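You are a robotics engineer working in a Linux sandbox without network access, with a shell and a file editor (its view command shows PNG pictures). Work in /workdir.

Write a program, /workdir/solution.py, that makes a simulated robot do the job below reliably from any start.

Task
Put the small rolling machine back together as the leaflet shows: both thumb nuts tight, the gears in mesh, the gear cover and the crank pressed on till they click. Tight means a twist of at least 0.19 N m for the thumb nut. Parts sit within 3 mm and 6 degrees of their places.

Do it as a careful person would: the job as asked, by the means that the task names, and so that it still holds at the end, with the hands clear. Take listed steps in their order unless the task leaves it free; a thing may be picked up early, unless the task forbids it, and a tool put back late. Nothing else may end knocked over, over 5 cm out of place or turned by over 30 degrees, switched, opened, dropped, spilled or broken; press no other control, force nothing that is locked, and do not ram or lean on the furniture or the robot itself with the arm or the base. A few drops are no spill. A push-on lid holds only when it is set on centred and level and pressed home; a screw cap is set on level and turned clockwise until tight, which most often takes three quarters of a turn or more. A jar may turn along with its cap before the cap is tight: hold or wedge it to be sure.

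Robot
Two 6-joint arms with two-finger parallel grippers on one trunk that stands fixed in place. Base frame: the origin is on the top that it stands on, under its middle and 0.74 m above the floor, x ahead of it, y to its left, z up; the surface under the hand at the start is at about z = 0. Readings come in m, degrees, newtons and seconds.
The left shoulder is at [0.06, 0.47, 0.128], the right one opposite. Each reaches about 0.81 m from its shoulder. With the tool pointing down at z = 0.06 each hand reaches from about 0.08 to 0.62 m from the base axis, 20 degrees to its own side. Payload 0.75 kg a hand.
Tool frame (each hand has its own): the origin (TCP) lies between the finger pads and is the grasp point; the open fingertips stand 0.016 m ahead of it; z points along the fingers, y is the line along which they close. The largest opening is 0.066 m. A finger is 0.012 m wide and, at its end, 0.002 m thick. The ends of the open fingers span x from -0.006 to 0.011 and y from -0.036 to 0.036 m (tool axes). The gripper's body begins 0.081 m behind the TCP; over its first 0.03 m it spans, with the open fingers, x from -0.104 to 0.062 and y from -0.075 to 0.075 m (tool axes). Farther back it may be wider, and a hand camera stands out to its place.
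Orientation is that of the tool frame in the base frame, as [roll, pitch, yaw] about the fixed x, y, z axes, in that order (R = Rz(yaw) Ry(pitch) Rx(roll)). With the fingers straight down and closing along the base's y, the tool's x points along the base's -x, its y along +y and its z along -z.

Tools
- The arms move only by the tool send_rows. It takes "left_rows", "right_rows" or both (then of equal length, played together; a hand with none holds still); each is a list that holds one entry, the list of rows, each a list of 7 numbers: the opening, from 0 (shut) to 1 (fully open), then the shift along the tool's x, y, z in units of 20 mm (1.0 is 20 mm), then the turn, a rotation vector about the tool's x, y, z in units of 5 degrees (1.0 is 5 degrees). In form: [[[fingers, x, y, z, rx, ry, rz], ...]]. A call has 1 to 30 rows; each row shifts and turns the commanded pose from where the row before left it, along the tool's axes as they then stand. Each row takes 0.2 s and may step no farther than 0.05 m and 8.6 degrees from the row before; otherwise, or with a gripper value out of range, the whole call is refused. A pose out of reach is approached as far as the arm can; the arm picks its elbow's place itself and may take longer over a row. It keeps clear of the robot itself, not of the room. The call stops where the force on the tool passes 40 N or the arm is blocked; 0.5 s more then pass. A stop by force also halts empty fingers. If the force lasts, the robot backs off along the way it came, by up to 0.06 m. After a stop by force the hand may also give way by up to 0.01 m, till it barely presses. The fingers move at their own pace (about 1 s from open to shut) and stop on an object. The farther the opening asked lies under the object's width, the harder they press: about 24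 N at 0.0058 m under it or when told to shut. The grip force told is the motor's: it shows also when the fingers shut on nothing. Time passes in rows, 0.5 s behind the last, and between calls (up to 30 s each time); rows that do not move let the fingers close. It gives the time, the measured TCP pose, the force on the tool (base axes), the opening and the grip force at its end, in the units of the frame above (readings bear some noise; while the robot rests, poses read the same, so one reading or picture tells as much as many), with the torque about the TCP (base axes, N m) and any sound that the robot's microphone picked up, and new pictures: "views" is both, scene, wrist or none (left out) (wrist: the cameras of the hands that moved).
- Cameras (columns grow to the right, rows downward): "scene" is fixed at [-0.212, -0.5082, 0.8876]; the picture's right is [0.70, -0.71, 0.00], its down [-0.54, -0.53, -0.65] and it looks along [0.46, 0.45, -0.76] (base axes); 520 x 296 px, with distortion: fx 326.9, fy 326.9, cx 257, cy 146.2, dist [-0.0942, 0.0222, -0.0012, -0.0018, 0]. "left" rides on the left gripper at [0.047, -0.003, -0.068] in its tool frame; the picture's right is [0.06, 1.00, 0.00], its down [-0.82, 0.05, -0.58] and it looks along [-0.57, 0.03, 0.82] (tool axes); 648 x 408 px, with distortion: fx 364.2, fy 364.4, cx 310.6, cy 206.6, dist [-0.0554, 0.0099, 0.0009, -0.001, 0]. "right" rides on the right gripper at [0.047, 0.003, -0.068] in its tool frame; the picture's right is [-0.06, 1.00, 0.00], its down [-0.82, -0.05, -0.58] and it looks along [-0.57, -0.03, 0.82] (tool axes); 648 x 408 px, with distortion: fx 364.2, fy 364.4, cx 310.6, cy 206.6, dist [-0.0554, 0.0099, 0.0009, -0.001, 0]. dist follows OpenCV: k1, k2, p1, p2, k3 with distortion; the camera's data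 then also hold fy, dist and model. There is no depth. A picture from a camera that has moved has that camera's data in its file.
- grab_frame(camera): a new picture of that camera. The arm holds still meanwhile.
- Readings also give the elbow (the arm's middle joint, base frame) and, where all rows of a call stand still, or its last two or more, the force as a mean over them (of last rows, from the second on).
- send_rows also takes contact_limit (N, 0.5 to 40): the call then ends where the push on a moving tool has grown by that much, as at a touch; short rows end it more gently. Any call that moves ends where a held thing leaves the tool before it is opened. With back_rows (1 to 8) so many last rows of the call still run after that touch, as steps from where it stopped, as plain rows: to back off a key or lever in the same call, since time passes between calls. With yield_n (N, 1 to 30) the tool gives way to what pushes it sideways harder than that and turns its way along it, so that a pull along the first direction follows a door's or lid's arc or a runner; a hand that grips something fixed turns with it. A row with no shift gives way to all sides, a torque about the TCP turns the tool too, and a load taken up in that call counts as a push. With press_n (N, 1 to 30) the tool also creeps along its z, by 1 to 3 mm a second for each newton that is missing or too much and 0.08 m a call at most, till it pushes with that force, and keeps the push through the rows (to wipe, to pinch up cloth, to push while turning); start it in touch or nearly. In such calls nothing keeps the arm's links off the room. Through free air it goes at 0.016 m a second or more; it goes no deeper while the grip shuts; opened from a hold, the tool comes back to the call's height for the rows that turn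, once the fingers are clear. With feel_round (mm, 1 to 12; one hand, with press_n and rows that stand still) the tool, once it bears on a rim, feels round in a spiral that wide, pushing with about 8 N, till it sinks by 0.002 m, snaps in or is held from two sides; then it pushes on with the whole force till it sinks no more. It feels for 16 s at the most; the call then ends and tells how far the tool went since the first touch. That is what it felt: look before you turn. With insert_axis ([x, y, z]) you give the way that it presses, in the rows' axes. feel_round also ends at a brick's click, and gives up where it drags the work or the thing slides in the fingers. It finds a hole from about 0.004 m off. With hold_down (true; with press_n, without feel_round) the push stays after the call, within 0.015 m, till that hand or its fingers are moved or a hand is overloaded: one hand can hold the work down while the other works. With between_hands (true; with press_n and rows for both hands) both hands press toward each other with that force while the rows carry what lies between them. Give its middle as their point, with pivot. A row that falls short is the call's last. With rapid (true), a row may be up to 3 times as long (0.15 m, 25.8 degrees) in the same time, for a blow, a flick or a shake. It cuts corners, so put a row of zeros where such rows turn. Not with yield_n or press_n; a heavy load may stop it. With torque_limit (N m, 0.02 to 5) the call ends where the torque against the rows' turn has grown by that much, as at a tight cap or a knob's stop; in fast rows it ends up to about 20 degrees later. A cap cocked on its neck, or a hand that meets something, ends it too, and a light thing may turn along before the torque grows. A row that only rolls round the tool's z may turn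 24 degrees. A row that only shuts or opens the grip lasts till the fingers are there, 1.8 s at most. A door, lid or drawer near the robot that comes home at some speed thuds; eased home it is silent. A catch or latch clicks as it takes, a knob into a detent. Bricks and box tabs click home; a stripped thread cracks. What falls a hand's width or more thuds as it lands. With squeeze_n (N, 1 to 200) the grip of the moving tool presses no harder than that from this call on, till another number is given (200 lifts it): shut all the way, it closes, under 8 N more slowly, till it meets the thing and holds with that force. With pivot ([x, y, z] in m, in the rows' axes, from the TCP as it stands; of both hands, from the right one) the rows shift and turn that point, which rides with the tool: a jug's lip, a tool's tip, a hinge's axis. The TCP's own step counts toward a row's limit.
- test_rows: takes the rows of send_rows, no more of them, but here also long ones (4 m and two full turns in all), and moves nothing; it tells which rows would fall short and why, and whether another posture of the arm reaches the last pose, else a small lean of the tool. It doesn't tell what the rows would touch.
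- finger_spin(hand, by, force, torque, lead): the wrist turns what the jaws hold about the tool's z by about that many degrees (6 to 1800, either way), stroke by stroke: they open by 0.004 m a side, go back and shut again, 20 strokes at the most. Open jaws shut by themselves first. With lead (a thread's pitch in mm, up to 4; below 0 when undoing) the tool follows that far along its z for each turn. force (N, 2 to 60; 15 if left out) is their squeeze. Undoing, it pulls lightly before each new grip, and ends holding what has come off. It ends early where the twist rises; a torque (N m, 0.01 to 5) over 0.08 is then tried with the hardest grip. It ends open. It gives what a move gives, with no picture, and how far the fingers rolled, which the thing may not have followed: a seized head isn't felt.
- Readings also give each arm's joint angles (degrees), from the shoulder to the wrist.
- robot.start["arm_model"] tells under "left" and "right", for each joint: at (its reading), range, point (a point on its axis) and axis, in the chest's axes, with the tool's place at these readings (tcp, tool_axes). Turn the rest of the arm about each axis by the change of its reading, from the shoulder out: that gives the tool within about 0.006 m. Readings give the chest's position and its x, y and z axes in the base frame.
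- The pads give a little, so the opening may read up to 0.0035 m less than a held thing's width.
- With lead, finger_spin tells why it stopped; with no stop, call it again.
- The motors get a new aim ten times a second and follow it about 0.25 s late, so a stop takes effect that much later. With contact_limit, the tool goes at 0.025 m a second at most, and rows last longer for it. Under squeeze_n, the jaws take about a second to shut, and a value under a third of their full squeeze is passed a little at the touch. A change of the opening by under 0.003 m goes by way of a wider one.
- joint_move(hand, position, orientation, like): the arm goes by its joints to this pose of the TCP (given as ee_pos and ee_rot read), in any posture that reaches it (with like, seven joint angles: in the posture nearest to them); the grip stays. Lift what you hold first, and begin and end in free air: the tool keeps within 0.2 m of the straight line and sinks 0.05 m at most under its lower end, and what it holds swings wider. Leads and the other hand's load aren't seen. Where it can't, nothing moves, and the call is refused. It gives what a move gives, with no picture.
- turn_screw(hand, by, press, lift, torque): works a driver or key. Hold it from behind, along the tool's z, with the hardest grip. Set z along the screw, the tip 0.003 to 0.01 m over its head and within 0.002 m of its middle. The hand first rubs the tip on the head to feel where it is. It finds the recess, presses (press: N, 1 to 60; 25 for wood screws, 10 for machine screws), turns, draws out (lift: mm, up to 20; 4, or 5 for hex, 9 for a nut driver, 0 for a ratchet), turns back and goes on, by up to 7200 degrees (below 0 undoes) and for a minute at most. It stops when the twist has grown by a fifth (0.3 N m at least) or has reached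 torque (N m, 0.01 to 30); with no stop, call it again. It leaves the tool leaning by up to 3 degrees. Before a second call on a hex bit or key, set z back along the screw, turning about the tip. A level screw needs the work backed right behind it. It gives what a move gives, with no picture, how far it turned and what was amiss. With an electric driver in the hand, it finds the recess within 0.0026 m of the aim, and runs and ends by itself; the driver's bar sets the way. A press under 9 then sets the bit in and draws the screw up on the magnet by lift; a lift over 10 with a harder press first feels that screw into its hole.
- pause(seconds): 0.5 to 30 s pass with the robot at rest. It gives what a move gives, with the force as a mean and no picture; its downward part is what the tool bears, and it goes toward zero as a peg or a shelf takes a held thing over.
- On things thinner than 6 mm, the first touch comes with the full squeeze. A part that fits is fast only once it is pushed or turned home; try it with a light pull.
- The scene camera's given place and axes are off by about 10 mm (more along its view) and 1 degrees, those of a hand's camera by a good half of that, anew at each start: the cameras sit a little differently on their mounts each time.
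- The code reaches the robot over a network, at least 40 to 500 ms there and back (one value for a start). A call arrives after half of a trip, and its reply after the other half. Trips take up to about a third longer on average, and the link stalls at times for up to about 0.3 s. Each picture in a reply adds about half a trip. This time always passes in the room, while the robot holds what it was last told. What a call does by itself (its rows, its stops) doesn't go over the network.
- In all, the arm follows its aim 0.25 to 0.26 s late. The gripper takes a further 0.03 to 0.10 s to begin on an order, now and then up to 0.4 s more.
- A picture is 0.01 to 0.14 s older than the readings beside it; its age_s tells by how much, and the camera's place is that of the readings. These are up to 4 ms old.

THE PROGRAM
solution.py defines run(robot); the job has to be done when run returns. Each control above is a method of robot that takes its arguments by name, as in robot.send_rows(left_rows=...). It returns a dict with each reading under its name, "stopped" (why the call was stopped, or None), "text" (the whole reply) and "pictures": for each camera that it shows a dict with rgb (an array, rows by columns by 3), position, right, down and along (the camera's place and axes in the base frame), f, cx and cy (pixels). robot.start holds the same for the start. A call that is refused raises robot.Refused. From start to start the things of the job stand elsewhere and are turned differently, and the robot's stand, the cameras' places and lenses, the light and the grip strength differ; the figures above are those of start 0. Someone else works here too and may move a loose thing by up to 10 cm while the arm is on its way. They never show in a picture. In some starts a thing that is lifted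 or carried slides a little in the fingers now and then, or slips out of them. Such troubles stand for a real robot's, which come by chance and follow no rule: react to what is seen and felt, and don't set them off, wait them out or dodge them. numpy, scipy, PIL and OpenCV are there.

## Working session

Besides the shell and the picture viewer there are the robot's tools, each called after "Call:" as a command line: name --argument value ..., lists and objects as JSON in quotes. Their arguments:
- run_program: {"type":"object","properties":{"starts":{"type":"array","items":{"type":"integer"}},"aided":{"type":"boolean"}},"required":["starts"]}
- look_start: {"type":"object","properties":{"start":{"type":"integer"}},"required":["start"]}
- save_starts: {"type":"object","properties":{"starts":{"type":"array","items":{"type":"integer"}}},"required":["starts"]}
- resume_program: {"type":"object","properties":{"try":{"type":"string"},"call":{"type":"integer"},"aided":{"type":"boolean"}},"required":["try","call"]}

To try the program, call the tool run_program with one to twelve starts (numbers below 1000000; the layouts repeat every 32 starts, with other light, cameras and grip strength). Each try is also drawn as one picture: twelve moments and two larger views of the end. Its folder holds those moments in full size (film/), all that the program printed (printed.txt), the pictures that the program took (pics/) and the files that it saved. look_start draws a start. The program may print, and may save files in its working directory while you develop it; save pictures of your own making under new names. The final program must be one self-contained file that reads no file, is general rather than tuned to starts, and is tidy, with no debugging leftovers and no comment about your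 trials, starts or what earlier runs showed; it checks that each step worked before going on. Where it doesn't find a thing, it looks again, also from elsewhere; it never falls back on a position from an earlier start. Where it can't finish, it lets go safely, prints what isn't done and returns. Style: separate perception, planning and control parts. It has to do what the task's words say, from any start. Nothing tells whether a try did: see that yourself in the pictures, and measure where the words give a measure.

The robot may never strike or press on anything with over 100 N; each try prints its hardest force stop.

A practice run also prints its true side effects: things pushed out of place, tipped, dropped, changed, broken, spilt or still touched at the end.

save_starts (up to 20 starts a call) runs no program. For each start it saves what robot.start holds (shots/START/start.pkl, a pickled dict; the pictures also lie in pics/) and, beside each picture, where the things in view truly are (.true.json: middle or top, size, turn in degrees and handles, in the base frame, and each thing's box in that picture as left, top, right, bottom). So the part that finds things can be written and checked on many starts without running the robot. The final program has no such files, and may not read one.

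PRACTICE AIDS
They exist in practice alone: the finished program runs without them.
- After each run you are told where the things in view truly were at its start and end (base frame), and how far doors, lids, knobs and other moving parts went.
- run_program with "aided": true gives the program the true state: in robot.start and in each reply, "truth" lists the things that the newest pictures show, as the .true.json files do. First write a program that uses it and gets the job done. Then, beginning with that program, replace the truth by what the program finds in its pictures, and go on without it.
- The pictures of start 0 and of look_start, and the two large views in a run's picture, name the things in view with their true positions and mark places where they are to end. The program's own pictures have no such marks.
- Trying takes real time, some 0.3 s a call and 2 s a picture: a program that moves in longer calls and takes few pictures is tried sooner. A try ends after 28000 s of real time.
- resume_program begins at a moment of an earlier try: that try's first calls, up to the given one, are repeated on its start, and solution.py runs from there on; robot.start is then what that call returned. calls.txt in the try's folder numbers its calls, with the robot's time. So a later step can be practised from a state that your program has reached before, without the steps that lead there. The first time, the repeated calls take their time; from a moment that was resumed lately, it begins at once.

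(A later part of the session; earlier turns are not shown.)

Call:
run_program --starts '[66,67,69,34,35,37,82,86]' --aided true

```text
start 66: the program ran to its end; ended at 2860 s after 1257 calls; force stops 1, the hardest at 40 N; side effects: none; picture: runs/055_start66/film.png
truly, at the start (base frame, m): end housing middle [0.201, 0.124, 0.078], turned -76.0 degrees; long roller middle [0.244, 0.393, 0.093], turned -101.0 degrees; short roller middle [0.232, 0.334, 0.085], turned -101.0 degrees; side plate middle [0.295, -0.035, 0.015], turned -64.0 degrees; blue wiper middle [0.175, 0.406, 0.066], turned -101.0 degrees; spacer tube middle [0.221, 0.275, 0.075], turned -101.0 degrees; brass gear middle [0.252, -0.314, 0.005], turned 121.0 degrees; blue wiper middle [0.164, 0.348, 0.066], turned -101.0 degrees; spacer tube middle [0.152, 0.289, 0.075], turned -101.0 degrees; nylon bush middle [0.361, 0.118, 0.007], turned 30.0 degrees; brass gear middle [0.295, 0.089, 0.005], turned 68.0 degrees; thumb nut middle [0.447, -0.123, 0.009], turned 163.0 degrees; thumb nut middle [0.304, -0.206, 0.009], turned -78.0 degrees; gear cover middle [0.093, -0.082, 0.013], turned -85.0 degrees; crank middle [0.217, 0.501, 0.018], turned -154.0 degrees; clear barrel middle [0.24, -0.51, 0.056], turned -90.0 degrees
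truly, at the end (base frame, m): end housing middle [0.2, 0.125, 0.078], turned -77.0 degrees; long roller middle [0.203, 0.112, 0.099], turned -152.0 degrees; short roller middle [0.197, 0.138, 0.091], turned -151.0 degrees; side plate middle [0.2, 0.126, 0.139], turned -77.0 degrees; blue wiper middle [0.193, 0.156, 0.074], turned -77.0 degrees; spacer tube middle [0.212, 0.073, 0.081], turned -127.0 degrees; brass gear middle [0.252, -0.169, 0.015], turned -100.0 degrees; blue wiper middle [0.207, 0.094, 0.074], turned -77.0 degrees; spacer tube middle [0.188, 0.178, 0.081], turned 56.0 degrees; brass gear middle [0.203, 0.112, 0.155], turned 31.0 degrees; thumb nut middle [0.188, 0.177, 0.15], turned 150.0 degrees; thumb nut middle [0.212, 0.072, 0.15], turned 105.0 degrees; gear cover middle [0.093, -0.082, 0.013], turned -85.0 degrees; crank middle [0.217, 0.501, 0.018], turned -154.0 degrees; clear barrel middle [0.24, -0.51, 0.056], turned -90.0 degrees; pine parts block middle [0.197, 0.341, 0.02], turned -101.0 degrees

start 67: the program ran to its end; ended at 1764 s after 856 calls; force stops 0; side effects: none; picture: runs/055_start67/film.png
truly, at the start (base frame, m): end housing middle [0.109, 0.181, 0.078], turned -26.0 degrees; long roller middle [0.274, 0.409, 0.093], turned -99.0 degrees; short roller middle [0.265, 0.35, 0.085], turned -99.0 degrees; side plate middle [0.389, -0.097, 0.015], turned -100.0 degrees; blue wiper middle [0.205, 0.421, 0.066], turned -99.0 degrees; spacer tube middle [0.255, 0.291, 0.075], turned -99.0 degrees; nylon bush middle [0.213, 0.209, 0.007], turned 42.0 degrees; brass gear middle [0.126, -0.062, 0.005], turned -22.0 degrees; blue wiper middle [0.196, 0.361, 0.066], turned -99.0 degrees; spacer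 tube middle [0.186, 0.302, 0.075], turned -99.0 degrees; nylon bush middle [0.415, 0.06, 0.007], turned -10.0 degrees; brass gear middle [0.302, -0.088, 0.005], turned -103.0 degrees; thumb nut middle [0.361, 0.125, 0.009], turned -131.0 degrees; thumb nut middle [0.16, 0.003, 0.009], turned 95.0 degrees; gear cover middle [0.207, 0.061, 0.013], turned 173.0 degrees; crank middle [0.331, 0.037, 0.018], turned 56.0 degrees
truly, at the end (base frame, m): end housing middle [0.112, 0.188, 0.078], turned -23.0 degrees; long roller middle [0.124, 0.183, 0.099], turned -142.0 degrees; short roller middle [0.1, 0.193, 0.091], turned -67.0 degrees; side plate middle [0.112, 0.188, 0.139], turned -23.0 degrees; blue wiper middle [0.083, 0.201, 0.074], turned -23.0 degrees; spacer tube middle [0.062, 0.209, 0.081], turned -97.0 degrees; blue wiper middle [0.142, 0.176, 0.074], turned 157.0 degrees; spacer tube middle [0.162, 0.167, 0.081], turned -76.0 degrees; thumb nut middle [0.162, 0.167, 0.15], turned 178.0 degrees; thumb nut middle [0.062, 0.209, 0.15], turned 46.0 degrees; gear cover middle [0.112, 0.188, 0.155], turned 157.0 degrees; crank middle [0.154, 0.17, 0.187], turned -23.0 degrees; clear barrel middle [0.29, -0.51, 0.056], turned -90.0 degrees; knurled head middle [0.28, -0.43, 0.011], turned -90.0 degrees; pine parts block middle [0.228, 0.356, 0.02], turned -99.0 degrees; extruder leaflet middle [0.564, -0.65, 0.133], turned -90.0 degrees

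start 69: the program ran to its end; ended at 1725 s after 845 calls; force stops 0; side effects: none; picture: runs/055_start69/film.png
truly, at the start (base frame, m): end housing middle [0.185, 0.114, 0.078], turned -74.0 degrees; long roller middle [0.309, 0.5, 0.093], turned -90.0 degrees; short roller middle [0.309, 0.44, 0.085], turned -90.0 degrees; side plate middle [0.31, 0.008, 0.015], turned -89.0 degrees; blue wiper middle [0.239, 0.503, 0.066], turned -90.0 degrees; spacer tube middle [0.309, 0.38, 0.075], turned -90.0 degrees; nylon bush middle [0.106, 0.117, 0.007], turned 108.0 degrees; brass gear middle [0.384, 0.02, 0.005], turned 84.0 degrees; blue wiper middle [0.239, 0.441, 0.066], turned -90.0 degrees; spacer tube middle [0.239, 0.38, 0.075], turned -90.0 degrees; nylon bush middle [0.292, 0.187, 0.007], turned -14.0 degrees; brass gear middle [0.2, 0.272, 0.005], turned 134.0 degrees; thumb nut middle [0.008, 0.184, 0.009], turned -47.0 degrees; thumb nut middle [0.292, 0.278, 0.009], turned -39.0 degrees; gear cover middle [0.162, -0.198, 0.013], turned 5.0 degrees; crank middle [0.348, 0.166, 0.018], turned 97.0 degrees
truly, at the end (base frame, m): end housing middle [0.181, 0.116, 0.078], turned -78.0 degrees; long roller middle [0.184, 0.103, 0.099], turned -168.0 degrees; short roller middle [0.179, 0.129, 0.091], turned -168.0 degrees; side plate middle [0.181, 0.116, 0.139], turned -78.0 degrees; blue wiper middle [0.188, 0.085, 0.074], turned -77.0 degrees; spacer tube middle [0.17, 0.17, 0.081], turned -152.0 degrees; blue wiper middle [0.174, 0.148, 0.074], turned -78.0 degrees; spacer tube middle [0.193, 0.064, 0.081], turned -139.0 degrees; thumb nut middle [0.193, 0.064, 0.15], turned -80.0 degrees; thumb nut middle [0.17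, 0.169, 0.15], turned -77.0 degrees; gear cover middle [0.181, 0.116, 0.155], turned 102.0 degrees; crank middle [0.191, 0.071, 0.187], turned -78.0 degrees; clear barrel middle [0.24, -0.41, 0.056], turned -90.0 degrees; pine parts block middle [0.273, 0.441, 0.02], turned -90.0 degrees; knurled head middle [0.23, -0.33, 0.011], turned -90.0 degrees; extruder leaflet middle [0.514, -0.55, 0.133], turned -90.0 degrees

start 34: the program ran to its end; ended at 2731 s after 1633 calls; force stops 0; side effects: none; picture: runs/055_start34/film.png
truly, at the start (base frame, m): end housing middle [0.201, 0.124, 0.078], turned -76.0 degrees; long roller middle [0.244, 0.393, 0.093], turned -101.0 degrees; short roller middle [0.232, 0.334, 0.085], turned -101.0 degrees; side plate middle [0.295, -0.035, 0.015], turned -64.0 degrees; blue wiper middle [0.175, 0.406, 0.066], turned -101.0 degrees; spacer tube middle [0.221, 0.275, 0.075], turned -101.0 degrees; nylon bush middle [0.112, 0.203, 0.007], turned 27.0 degrees; blue wiper middle [0.164, 0.348, 0.066], turned -101.0 degrees; spacer tube middle [0.152, 0.289, 0.075], turned -101.0 degrees; nylon bush middle [0.361, 0.118, 0.007], turned 30.0 degrees; brass gear middle [0.295, 0.089, 0.005], turned 68.0 degrees; thumb nut middle [0.447, -0.123, 0.009], turned 163.0 degrees; thumb nut middle [0.304, -0.206, 0.009], turned -78.0 degrees; gear cover middle [0.093, -0.082, 0.013], turned -85.0 degrees; crank middle [0.217, 0.501, 0.018], turned -154.0 degrees; extruder leaflet middle [0.514, -0.65, 0.133], turned -90.0 degrees
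truly, at the end (base frame, m): end housing middle [0.2, 0.13, 0.078], turned -76.0 degrees; long roller middle [0.203, 0.117, 0.099], turned -151.0 degrees; short roller middle [0.197, 0.143, 0.091], turned -151.0 degrees; side plate middle [0.199, 0.13, 0.139], turned -76.0 degrees; blue wiper middle [0.191, 0.161, 0.074], turned -76.0 degrees; spacer tube middle [0.212, 0.078, 0.081], turned -124.0 degrees; blue wiper middle [0.208, 0.098, 0.074], turned -76.0 degrees; spacer tube middle [0.186, 0.182, 0.081], turned 57.0 degrees; thumb nut middle [0.187, 0.182, 0.15], turned 139.0 degrees; thumb nut middle [0.213, 0.077, 0.15], turned -141.0 degrees; gear cover middle [0.199, 0.13, 0.155], turned -76.0 degrees; crank middle [0.211, 0.085, 0.187], turned -76.0 degrees; teal end cap middle [0.22, -0.365, 0.008], turned 90.0 degrees; pine parts block middle [0.197, 0.341, 0.02], turned -101.0 degrees; extruder leaflet middle [0.514, -0.65, 0.133], turned -90.0 degrees; rolling machine leaflet middle [0.52, 0.134, 0.133], turned -89.0 degrees

start 35: the program ran to its end; ended at 1538 s after 883 calls; force stops 0; side effects: none; picture: runs/055_start35/film.png
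truly, at the start (base frame, m): end housing middle [0.109, 0.181, 0.078], turned -26.0 degrees; long roller middle [0.274, 0.409, 0.093], turned -99.0 degrees; short roller middle [0.265, 0.35, 0.085], turned -99.0 degrees; side plate middle [0.389, -0.097, 0.015], turned -100.0 degrees; blue wiper middle [0.205, 0.421, 0.066], turned -99.0 degrees; spacer tube middle [0.255, 0.291, 0.075], turned -99.0 degrees; nylon bush middle [0.213, 0.209, 0.007], turned 42.0 degrees; brass gear middle [0.126, -0.062, 0.005], turned -22.0 degrees; blue wiper middle [0.196, 0.361, 0.066], turned -99.0 degrees; spacer tube middle [0.186, 0.302, 0.075], turned -99.0 degrees; nylon bush middle [0.415, 0.06, 0.007], turned -10.0 degrees; brass gear middle [0.302, -0.088, 0.005], turned -103.0 degrees; thumb nut middle [0.361, 0.125, 0.009], turned -131.0 degrees; thumb nut middle [0.16, 0.003, 0.009], turned 95.0 degrees; gear cover middle [0.207, 0.061, 0.013], turned 173.0 degrees; crank middle [0.331, 0.037, 0.018], turned 56.0 degrees
truly, at the end (base frame, m): end housing middle [0.116, 0.189, 0.078], turned -21.0 degrees; long roller middle [0.128, 0.184, 0.099], turned -142.0 degrees; short roller middle [0.103, 0.194, 0.091], turned -82.0 degrees; side plate middle [0.116, 0.189, 0.139], turned -22.0 degrees; blue wiper middle [0.086, 0.201, 0.074], turned -21.0 degrees; spacer tube middle [0.066, 0.209, 0.081], turned -83.0 degrees; blue wiper middle [0.146, 0.178, 0.074], turned 159.0 degrees; spacer tube middle [0.166, 0.17, 0.081], turned -77.0 degrees; thumb nut middle [0.166, 0.169, 0.15], turned 165.0 degrees; thumb nut middle [0.066, 0.209, 0.15], turned 48.0 degrees; gear cover middle [0.116, 0.189, 0.155], turned 158.0 degrees; crank middle [0.159, 0.172, 0.187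], turned -21.0 degrees; clear barrel middle [0.29, -0.51, 0.056], turned -90.0 degrees; knurled head middle [0.28, -0.43, 0.011], turned -90.0 degrees; teal end cap middle [0.27, -0.365, 0.008], turned 90.0 degrees; pine parts block middle [0.228, 0.357, 0.02], turned -99.0 degrees

start 37: the program ran to its end; ended at 1666 s after 815 calls; force stops 0; side effects: none; picture: runs/055_start37/film.png
truly, at the start (base frame, m): end housing middle [0.185, 0.114, 0.078], turned -74.0 degrees; long roller middle [0.309, 0.5, 0.093], turned -90.0 degrees; short roller middle [0.309, 0.44, 0.085], turned -90.0 degrees; side plate middle [0.31, 0.008, 0.015], turned -89.0 degrees; blue wiper middle [0.239, 0.503, 0.066], turned -90.0 degrees; spacer tube middle [0.309, 0.38, 0.075], turned -90.0 degrees; nylon bush middle [0.106, 0.117, 0.007], turned 108.0 degrees; brass gear middle [0.384, 0.02, 0.005], turned 84.0 degrees; blue wiper middle [0.239, 0.44, 0.066], turned -90.0 degrees; spacer tube middle [0.239, 0.38, 0.075], turned -90.0 degrees; brass gear middle [0.2, 0.272, 0.005], turned 134.0 degrees; thumb nut middle [0.292, 0.278, 0.009], turned -39.0 degrees; gear cover middle [0.162, -0.198, 0.013], turned 5.0 degrees; crank middle [0.348, 0.166, 0.018], turned 97.0 degrees; extruder leaflet middle [0.514, -0.55, 0.133], turned -90.0 degrees; clear barrel middle [0.24, -0.41, 0.056], turned -90.0 degrees
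truly, at the end (base frame, m): end housing middle [0.184, 0.117, 0.078], turned -76.0 degrees; long roller middle [0.187, 0.105, 0.099], turned -166.0 degrees; short roller middle [0.18, 0.13, 0.091], turned -151.0 degrees; side plate middle [0.184, 0.117, 0.139], turned -77.0 degrees; blue wiper middle [0.191, 0.086, 0.074], turned -76.0 degrees; spacer tube middle [0.196, 0.065, 0.081], turned -150.0 degrees; blue wiper middle [0.176, 0.149, 0.074], turned -76.0 degrees; spacer tube middle [0.171, 0.17, 0.081], turned -123.0 degrees; thumb nut middle [0.196, 0.065, 0.15], turned 5.0 degrees; thumb nut middle [0.171, 0.17, 0.15], turned -105.0 degrees; gear cover middle [0.184, 0.117, 0.155], turned 104.0 degrees; crank middle [0.195, 0.073, 0.187], turned -76.0 degrees; clear barrel middle [0.24, -0.41, 0.056], turned -90.0 degrees; pine parts block middle [0.273, 0.44, 0.02], turned -90.0 degrees; extruder leaflet middle [0.514, -0.55, 0.133], turned -90.0 degrees; drilled pine block middle [0.3, -0.68, 0.018], turned -90.0 degrees

start 82: the program ran to its end; ended at 1662 s after 975 calls; force stops 0; side effects: none; picture: runs/055_start82/film.png
truly, at the start (base frame, m): end housing middle [0.332, 0.062, 0.078], turned -19.0 degrees; long roller middle [0.307, 0.381, 0.093], turned -90.0 degrees; short roller middle [0.307, 0.321, 0.085], turned -90.0 degrees; side plate middle [0.356, -0.113, 0.015], turned -107.0 degrees; blue wiper middle [0.237, 0.381, 0.066], turned -90.0 degrees; spacer tube middle [0.308, 0.261, 0.075], turned -90.0 degrees; nylon bush middle [0.184, 0.107, 0.007], turned -97.0 degrees; brass gear middle [0.221, 0.175, 0.005], turned -69.0 degrees; blue wiper middle [0.237, 0.321, 0.066], turned -90.0 degrees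; spacer tube middle [0.238, 0.261, 0.075], turned -90.0 degrees; nylon bush middle [0.227, 0.042, 0.007], turned 68.0 degrees; brass gear middle [0.155, -0.105, 0.005], turned 163.0 degrees; thumb nut middle [0.214, -0.221, 0.009], turned -175.0 degrees; thumb nut middle [0.052, -0.116, 0.009], turned 35.0 degrees; gear cover middle [0.229, -0.13, 0.013], turned 76.0 degrees; crank middle [0.413, 0.25, 0.018], turned 90.0 degrees
truly, at the end (base frame, m): end housing middle [0.337, 0.073, 0.078], turned -12.0 degrees; long roller middle [0.35, 0.071, 0.099], turned -118.0 degrees; short roller middle [0.324, 0.076, 0.091], turned -73.0 degrees; side plate middle [0.337, 0.073, 0.139], turned -12.0 degrees; blue wiper middle [0.306, 0.08, 0.074], turned -12.0 degrees; spacer tube middle [0.39, 0.062, 0.081], turned 103.0 degrees; blue wiper middle [0.369, 0.067, 0.074], turned -12.0 degrees; spacer tube middle [0.285, 0.085, 0.081], turned -72.0 degrees; thumb nut middle [0.285, 0.085, 0.15], turned 120.0 degrees; thumb nut middle [0.39, 0.062, 0.15], turned -144.0 degrees; gear cover middle [0.337, 0.073, 0.155], turned 168.0 degrees; crank middle [0.382, 0.064, 0.187], turned -11.0 degrees; clear barrel middle [0.29, -0.51, 0.056], turned -90.0 degrees; knurled head middle [0.28, -0.43, 0.011], turned -90.0 degrees; teal end cap middle [0.27, -0.365, 0.008], turned 90.0 degrees; pine parts block middle [0.271, 0.321, 0.02], turned -90.0 degrees

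start 86: the program ran to its end; ended at 1839 s after 1085 calls; force stops 0; side effects: none; picture: runs/055_start86/film.png
truly, at the start (base frame, m): end housing middle [0.318, 0.026, 0.078], turned 80.0 degrees; long roller middle [0.233, 0.398, 0.093], turned -84.0 degrees; short roller middle [0.24, 0.339, 0.085], turned -84.0 degrees; side plate middle [0.427, -0.067, 0.015], turned -93.0 degrees; blue wiper middle [0.164, 0.391, 0.066], turned -84.0 degrees; spacer tube middle [0.247, 0.279, 0.075], turned -84.0 degrees; nylon bush middle [0.159, 0.066, 0.007], turned 99.0 degrees; brass gear middle [0.292, -0.149, 0.005], turned -22.0 degrees; blue wiper middle [0.17, 0.331, 0.066], turned -84.0 degrees; spacer tube middle [0.177, 0.271, 0.075], turned -84.0 degrees; nylon bush middle [0.201, 0.056, 0.007], turned 108.0 degrees; brass gear middle [0.405, 0.097, 0.005], turned 2.0 degrees; thumb nut middle [0.4, -0.205, 0.009], turned 151.0 degrees; thumb nut middle [0.132, -0.299, 0.009], turned -149.0 degrees; gear cover middle [0.262, -0.25, 0.013], turned -161.0 degrees; crank middle [0.395, 0.203, 0.018], turned -103.0 degrees
truly, at the end (base frame, m): end housing middle [0.319, 0.018, 0.078], turned 73.0 degrees; long roller middle [0.323, 0.03, 0.099], turned -151.0 degrees; short roller middle [0.315, 0.005, 0.091], turned 13.0 degrees; side plate middle [0.319, 0.017, 0.139], turned -107.0 degrees; blue wiper middle [0.31, -0.013, 0.074], turned -108.0 degrees; spacer tube middle [0.335, 0.07, 0.081], turned -150.0 degrees; blue wiper middle [0.329, 0.049, 0.074], turned 73.0 degrees; spacer tube middle [0.303, -0.033, 0.081], turned 155.0 degrees; thumb nut middle [0.303, -0.034, 0.15], turned 110.0 degrees; thumb nut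 middle [0.335, 0.07, 0.15], turned 128.0 degrees; gear cover middle [0.319, 0.017, 0.155], turned -108.0 degrees; crank middle [0.333, 0.062, 0.187], turned 73.0 degrees; clear barrel middle [0.34, -0.51, 0.056], turned -90.0 degrees; knurled head middle [0.33, -0.43, 0.011], turned -90.0 degrees; teal end cap middle [0.32, -0.365, 0.008], turned 90.0 degrees; white piston middle [0.24, -0.39, 0.008], turned -90.0 degrees
```

```bash
cd /workdir; python tools/sm.py 055 | cut -c1-260 | head -120
```

```text
055_start34 |0 L6 |1 L12 |2 L33 p26:40 <the blue wiper does not go in pass_gate<run>@399 p26:40 <the blue wiper does not go in pass_gate<run>@679 p26:31 chk(0.99,-2.6) chk(0.95,2.4) |3 L-12 p26:2 |4 L6 |5 L15 |6 L |7 L12 |8 L12 |9 R-9 chk(0.78,-1.8) s11 <anew>
055_start35 |0 L |1 L6 |2 L18 #reach@140 p26:3 chk(0.81,-3.3) <nudge>@184x2 chk(0.79,1.9) <nudge>@201x2 chk(0.75,-1.7) |3 L-6 chk(0.69,-2.1) chk(0.73,-2.2) |4 L18 |5 L |6 R put0 L |7 L12 |8 L12 |9 L chk(0.93,-2.3) s4 <anew>@529 s9 |10 L1 chk(0.89,-2.4) s12 |11
055_start37 |0 L |1 L chk(0.70,-3.8) |2 L10 <nudge>@160x2 chk(0.91,2.0) |3 L-6 chk(0.98,-3.2) |4 L |5 L |6 L |7 L12 |8 L21 |9 L chk(0.90,-2.0) s16 <anew>@543 s2 |10 L chk(0.88,-2.6) s12 |11 L |12 L-6 |13 R-24 |14 L chk(0.80,2.4) |15 => done 815 clock 1665 wall
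055_start66 |0 L6 chk(0.75,-2.9) |1 L12 |2 L33 <SB a pose is out of reach joints_for<move>@146 L12 <nudge>@185x2 chk(0.92,2.2) |3 L-12 p26:2 chk(0.98,-2.6) |4 L6 |5 L15 p156:2 |6 L p140:5 |7 L12 |8 L12 |9 R-9 chk(0.76,-1.5) s15 <anew>@593 s2 |10 R-6 put0 L6 ch
055_start67 |0 L |1 L4 |2 L18 chk(0.77,-1.7) chk(0.79,-1.8) |3 L-6 p26:3 chk(0.98,-2.0) chk(0.96,-2.0) |4 L18 |5 L |6 R put0 L |7 L12 |8 L12 |9 L chk(0.94,-2.3) s12 |10 L1 chk(0.91,-2.9) s13 |11 L |12 L-9 |13 L |14 L |15 => done 856 clock 1764 wall 1528 cpu 10
055_start69 |0 L |1 L |2 L9 chk(0.67,1.9) chk(0.99,-2.2) chk(0.72,1.6) <nudge>@165x2 chk(0.96,2.1) |3 L-6 chk(0.99,-3.2) |4 L |5 L |6 L p140:4 |7 L12 chk(0.98,-2.1) |8 L21 |9 L chk(0.87,-2.0) s11 <anew>@520 s2 |10 L chk(0.90,-2.4) s19 |11 L |12 L-6 |13 R-24 |1
055_start82 |0 L |1 L |2 L9 p26:2 chk(0.81,-2.0) chk(0.82,-2.2) |3 L-7 chk(0.72,-1.6) |4 L12 chk(0.90,-2.4) |5 L |6 R put0 L |7 L-12 chk(0.90,-2.7) |8 L9 chk(0.90,-1.6) |9 L-6 chk(0.90,-1.7) s28 <anew>@654 s2 |10 R-18 chk(0.79,-2.1) s11 <anew>@798 s2 |11 L #th
055_start86 |0 L |1 L8 <blocked>@124x4 p26:12 |2 L24 |3 #leant@270x2 L15 #leant@275x3 |4 L |5 L18 p156:2 |6 R-9 |7 L6 p142:17 |8 L-12 |9 R6 put0 L6 chk(0.84,-2.3) s10 <anew>@757 s2 |10 R s10 <anew>@898 s2 |11 L6 |12 R-6 |13 R-12 |14 L |15 chk(0.95,1.7) chk(0.4
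```

```bash
cd /workdir && python tools/pecks.py 055 | cut -c1-220 | tail -30
```

```text
     stage 0 lag [-2.8 -2.5  0.2  1.7  1.8] F [-0.7  0.8  3.3  6.6]
     stage 1 lag [-2.3 -2.2  0.4  2.5  3.4] F [-0.6  1.1  1.7  2.2]
('brass gear', 183) n 8 missed first 0 contact []
     stage 0 lag [-2.8 -2.1 -0.2  1.2  1.2] F [-0.2  0.8  1.5  1.6]
     stage 1 lag [-3.4 -2.7  0.3  2.4  3.1] F [-0.3  0.2  1.3  1.4]
     stage 2 lag [1.  1.1 2.5 3.8 4. ] F [-0.4  0.5  1.8  1.9]
('brass gear', 167) n 7 missed first 0 contact []
     stage 0 lag [-2.4 -2.2  0.2  0.8  0.9] F [0.1 1.2 1.7 1.7]
     stage 1 lag [-2.6 -2.4  0.3  0.9  1. ] F [-0.4  0.3  1.   1. ]
('brass gear', 160) n 7 missed first 0 contact []
     stage 0 lag [-5.  -3.8 -0.   0.9  1. ] F [0.4 0.7 1.5 1.5]
     stage 1 lag [-3.6 -2.7 -0.3  1.7  2. ] F [-0.9  0.8  1.5  1.7]
('gear cover', 160) n 7 missed first 1 contact [-10.7]
     stage 0 lag [-4.3 -3.6 -1.5  1.3  1.5] F [0.2 0.7 1.3 1.3]
     stage 1 lag [-3.2 -3.2 -0.5  0.9  1.1] F [-0.5  0.7  1.4  1.5]
     stage 2 lag [-0.7 -0.1  1.7  3.4  3.5] F [0.  0.3 1.4 1.6]
('crank', 183) n 7 missed first 0 contact []
     stage 0 lag [-1.5 -1.4 -0.5  0.5  0.7] F [0.2 0.6 1.1 1.2]
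     stage 1 lag [-0.8 -0.8 -0.4  0.3  0.3] F [0.1 0.5 0.9 0.9]
     stage 2 lag [1.3 1.5 2.1 4.4 4.7] F [-1.7  0.3  1.2  1.5]
seat long roller [14.5 14.5 14.7 15.  15. ]
seat short roller [13.3 14.1 14.6 15.6 15.8]
seat blue wiper [11.8 12.  13.1 14.  14.1]
seat spacer tube [25.  25.  25.8 26.6 28.4]
seat side plate [135.5 135.7 136.1 137.7 137.8]
seat nylon bush [135.2 135.3 135.6 136.7 137.4]
seat thumb nut [146.7 146.9 147.3 147.7 147.8]
seat brass gear [148.3 148.6 148.9 149.9 150.3]
seat gear cover [141.1 141.7 142.3 143.2 143.5]
seat crank [167.4 167.6 168.2 169.2 169.4]
```

```bash
cd /workdir && python tools/sm.py 055 | grep -E "start(66|34|86|82)" | cut -c1-1200; grep -n "STATE step 1[12]\|RESULT" runs/055_start66/log.txt | cut -c1-400; cat runs/055_start66/printed.txt | tail -5 | cut -c1-400
```

```text
055_start34 |0 L6 |1 L12 |2 L33 p26:40 <the blue wiper does not go in pass_gate<run>@399 p26:40 <the blue wiper does not go in pass_gate<run>@679 p26:31 chk(0.99,-2.6) chk(0.95,2.4) |3 L-12 p26:2 |4 L6 |5 L15 |6 L |7 L12 |8 L12 |9 R-9 chk(0.78,-1.8) s11 <anew>@1269 s2 |10 R put0 L9 chk(0.86,-2.9) s12 |11 L6 |12 R-12 put0 L-18 |13 L <the gear cover does not click home press_home<run>@1576 |14 L6 chk(0.84,2.0) |15 => done 1633 clock 2731 wall 2514 cpu 245 MB 434
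055_start66 |0 L6 chk(0.75,-2.9) |1 L12 |2 L33 <SB a pose is out of reach joints_for<move>@146 L12 <nudge>@185x2 chk(0.92,2.2) |3 L-12 p26:2 chk(0.98,-2.6) |4 L6 |5 L15 p156:2 |6 L p140:5 |7 L12 |8 L12 |9 R-9 chk(0.76,-1.5) s15 <anew>@593 s2 |10 R-6 put0 L6 chk(0.87,-2.7) s13 |11 L6 |12 R #stop@833 DROPPED@833 ex0.63 ex0.34 ex0.48 ex0.58 ex0.63 FOUND@878 MISSING@896 ex0.67 ex0.45 ex0.68 FOUND@923 R-44 MISSING@946 ex0.55 ex0.29 ex0.74 FOUND@972 MISSING@980 ex0.72 FOUND@990 MISSING@1003 ex0.57 #stop@1018 ex0.47 ex0.68 FOUND@1033 <shoved>@1048 MISSING@1057 ex0.53 ex0.52 ex0.61 ex0.64 ex0.00 FOUND@1098 L-26 MISSING@1140 ex0.64 ex0.72 FOUND@1156 <shoved>@1179 MISSING@1188 ex0.70 ex0.68 FOUND@1204 MISSING@1211 ex0.56 ex0.64 ex0.82 FOUND@1233 <SB no arm can bring the brass gear to its pla fetch<set_in>@1244x3 => failed at 12 Trouble('no arm can bring the brass gear to its place') @ fetch:2403 < set_in:2962 < seat:2946 < do:2935 < assemble:2917 < run:2912 < run:3147 1257 clock 2860 wall 2911 cpu 778 MB 410
055_start82 |0 L |1 L |2 L9 p26:2 chk(0.81,-2.0) chk(0.82,-2.2) |3 L-7 chk(0.72,-1.6) |4 L12 chk(0.90,-2.4) |5 L |6 R put0 L |7 L-12 chk(0.90,-2.7) |8 L9 chk(0.90,-1.6) |9 L-6 chk(0.90,-1.7) s28 <anew>@654 s2 |10 R-18 chk(0.79,-2.1) s11 <anew>@798 s2 |11 L #thud@831 DROPPED@831 ex0.93 FOUND@844 L |12 L-6 |13 L-16 |14 L |15 => done 975 clock 1662 wall 1534 cpu 125 MB 405
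055_start86 |0 L |1 L8 <blocked>@124x4 p26:12 |2 L24 |3 #leant@270x2 L15 #leant@275x3 |4 L |5 L18 p156:2 |6 R-9 |7 L6 p142:17 |8 L-12 |9 R6 put0 L6 chk(0.84,-2.3) s10 <anew>@757 s2 |10 R s10 <anew>@898 s2 |11 L6 |12 R-6 |13 R-12 |14 L |15 chk(0.95,1.7) chk(0.42,0.1) <nudge>@1078x2 => done 1085 clock 1839 wall 1723 cpu 143 MB 432
468:784 STATE step 11 brass gear clock 1493 wall 1465 cpu 160
487:820 STATE step 12 brass gear clock 1548 wall 1526 cpu 168
638:1256 RESULT failed at 12 Trouble('no arm can bring the brass gear to its place') @ fetch:2403 < set_in:2962 < seat:2946 < do:2935 < assemble:2917 < run:2912 < run:3147
```

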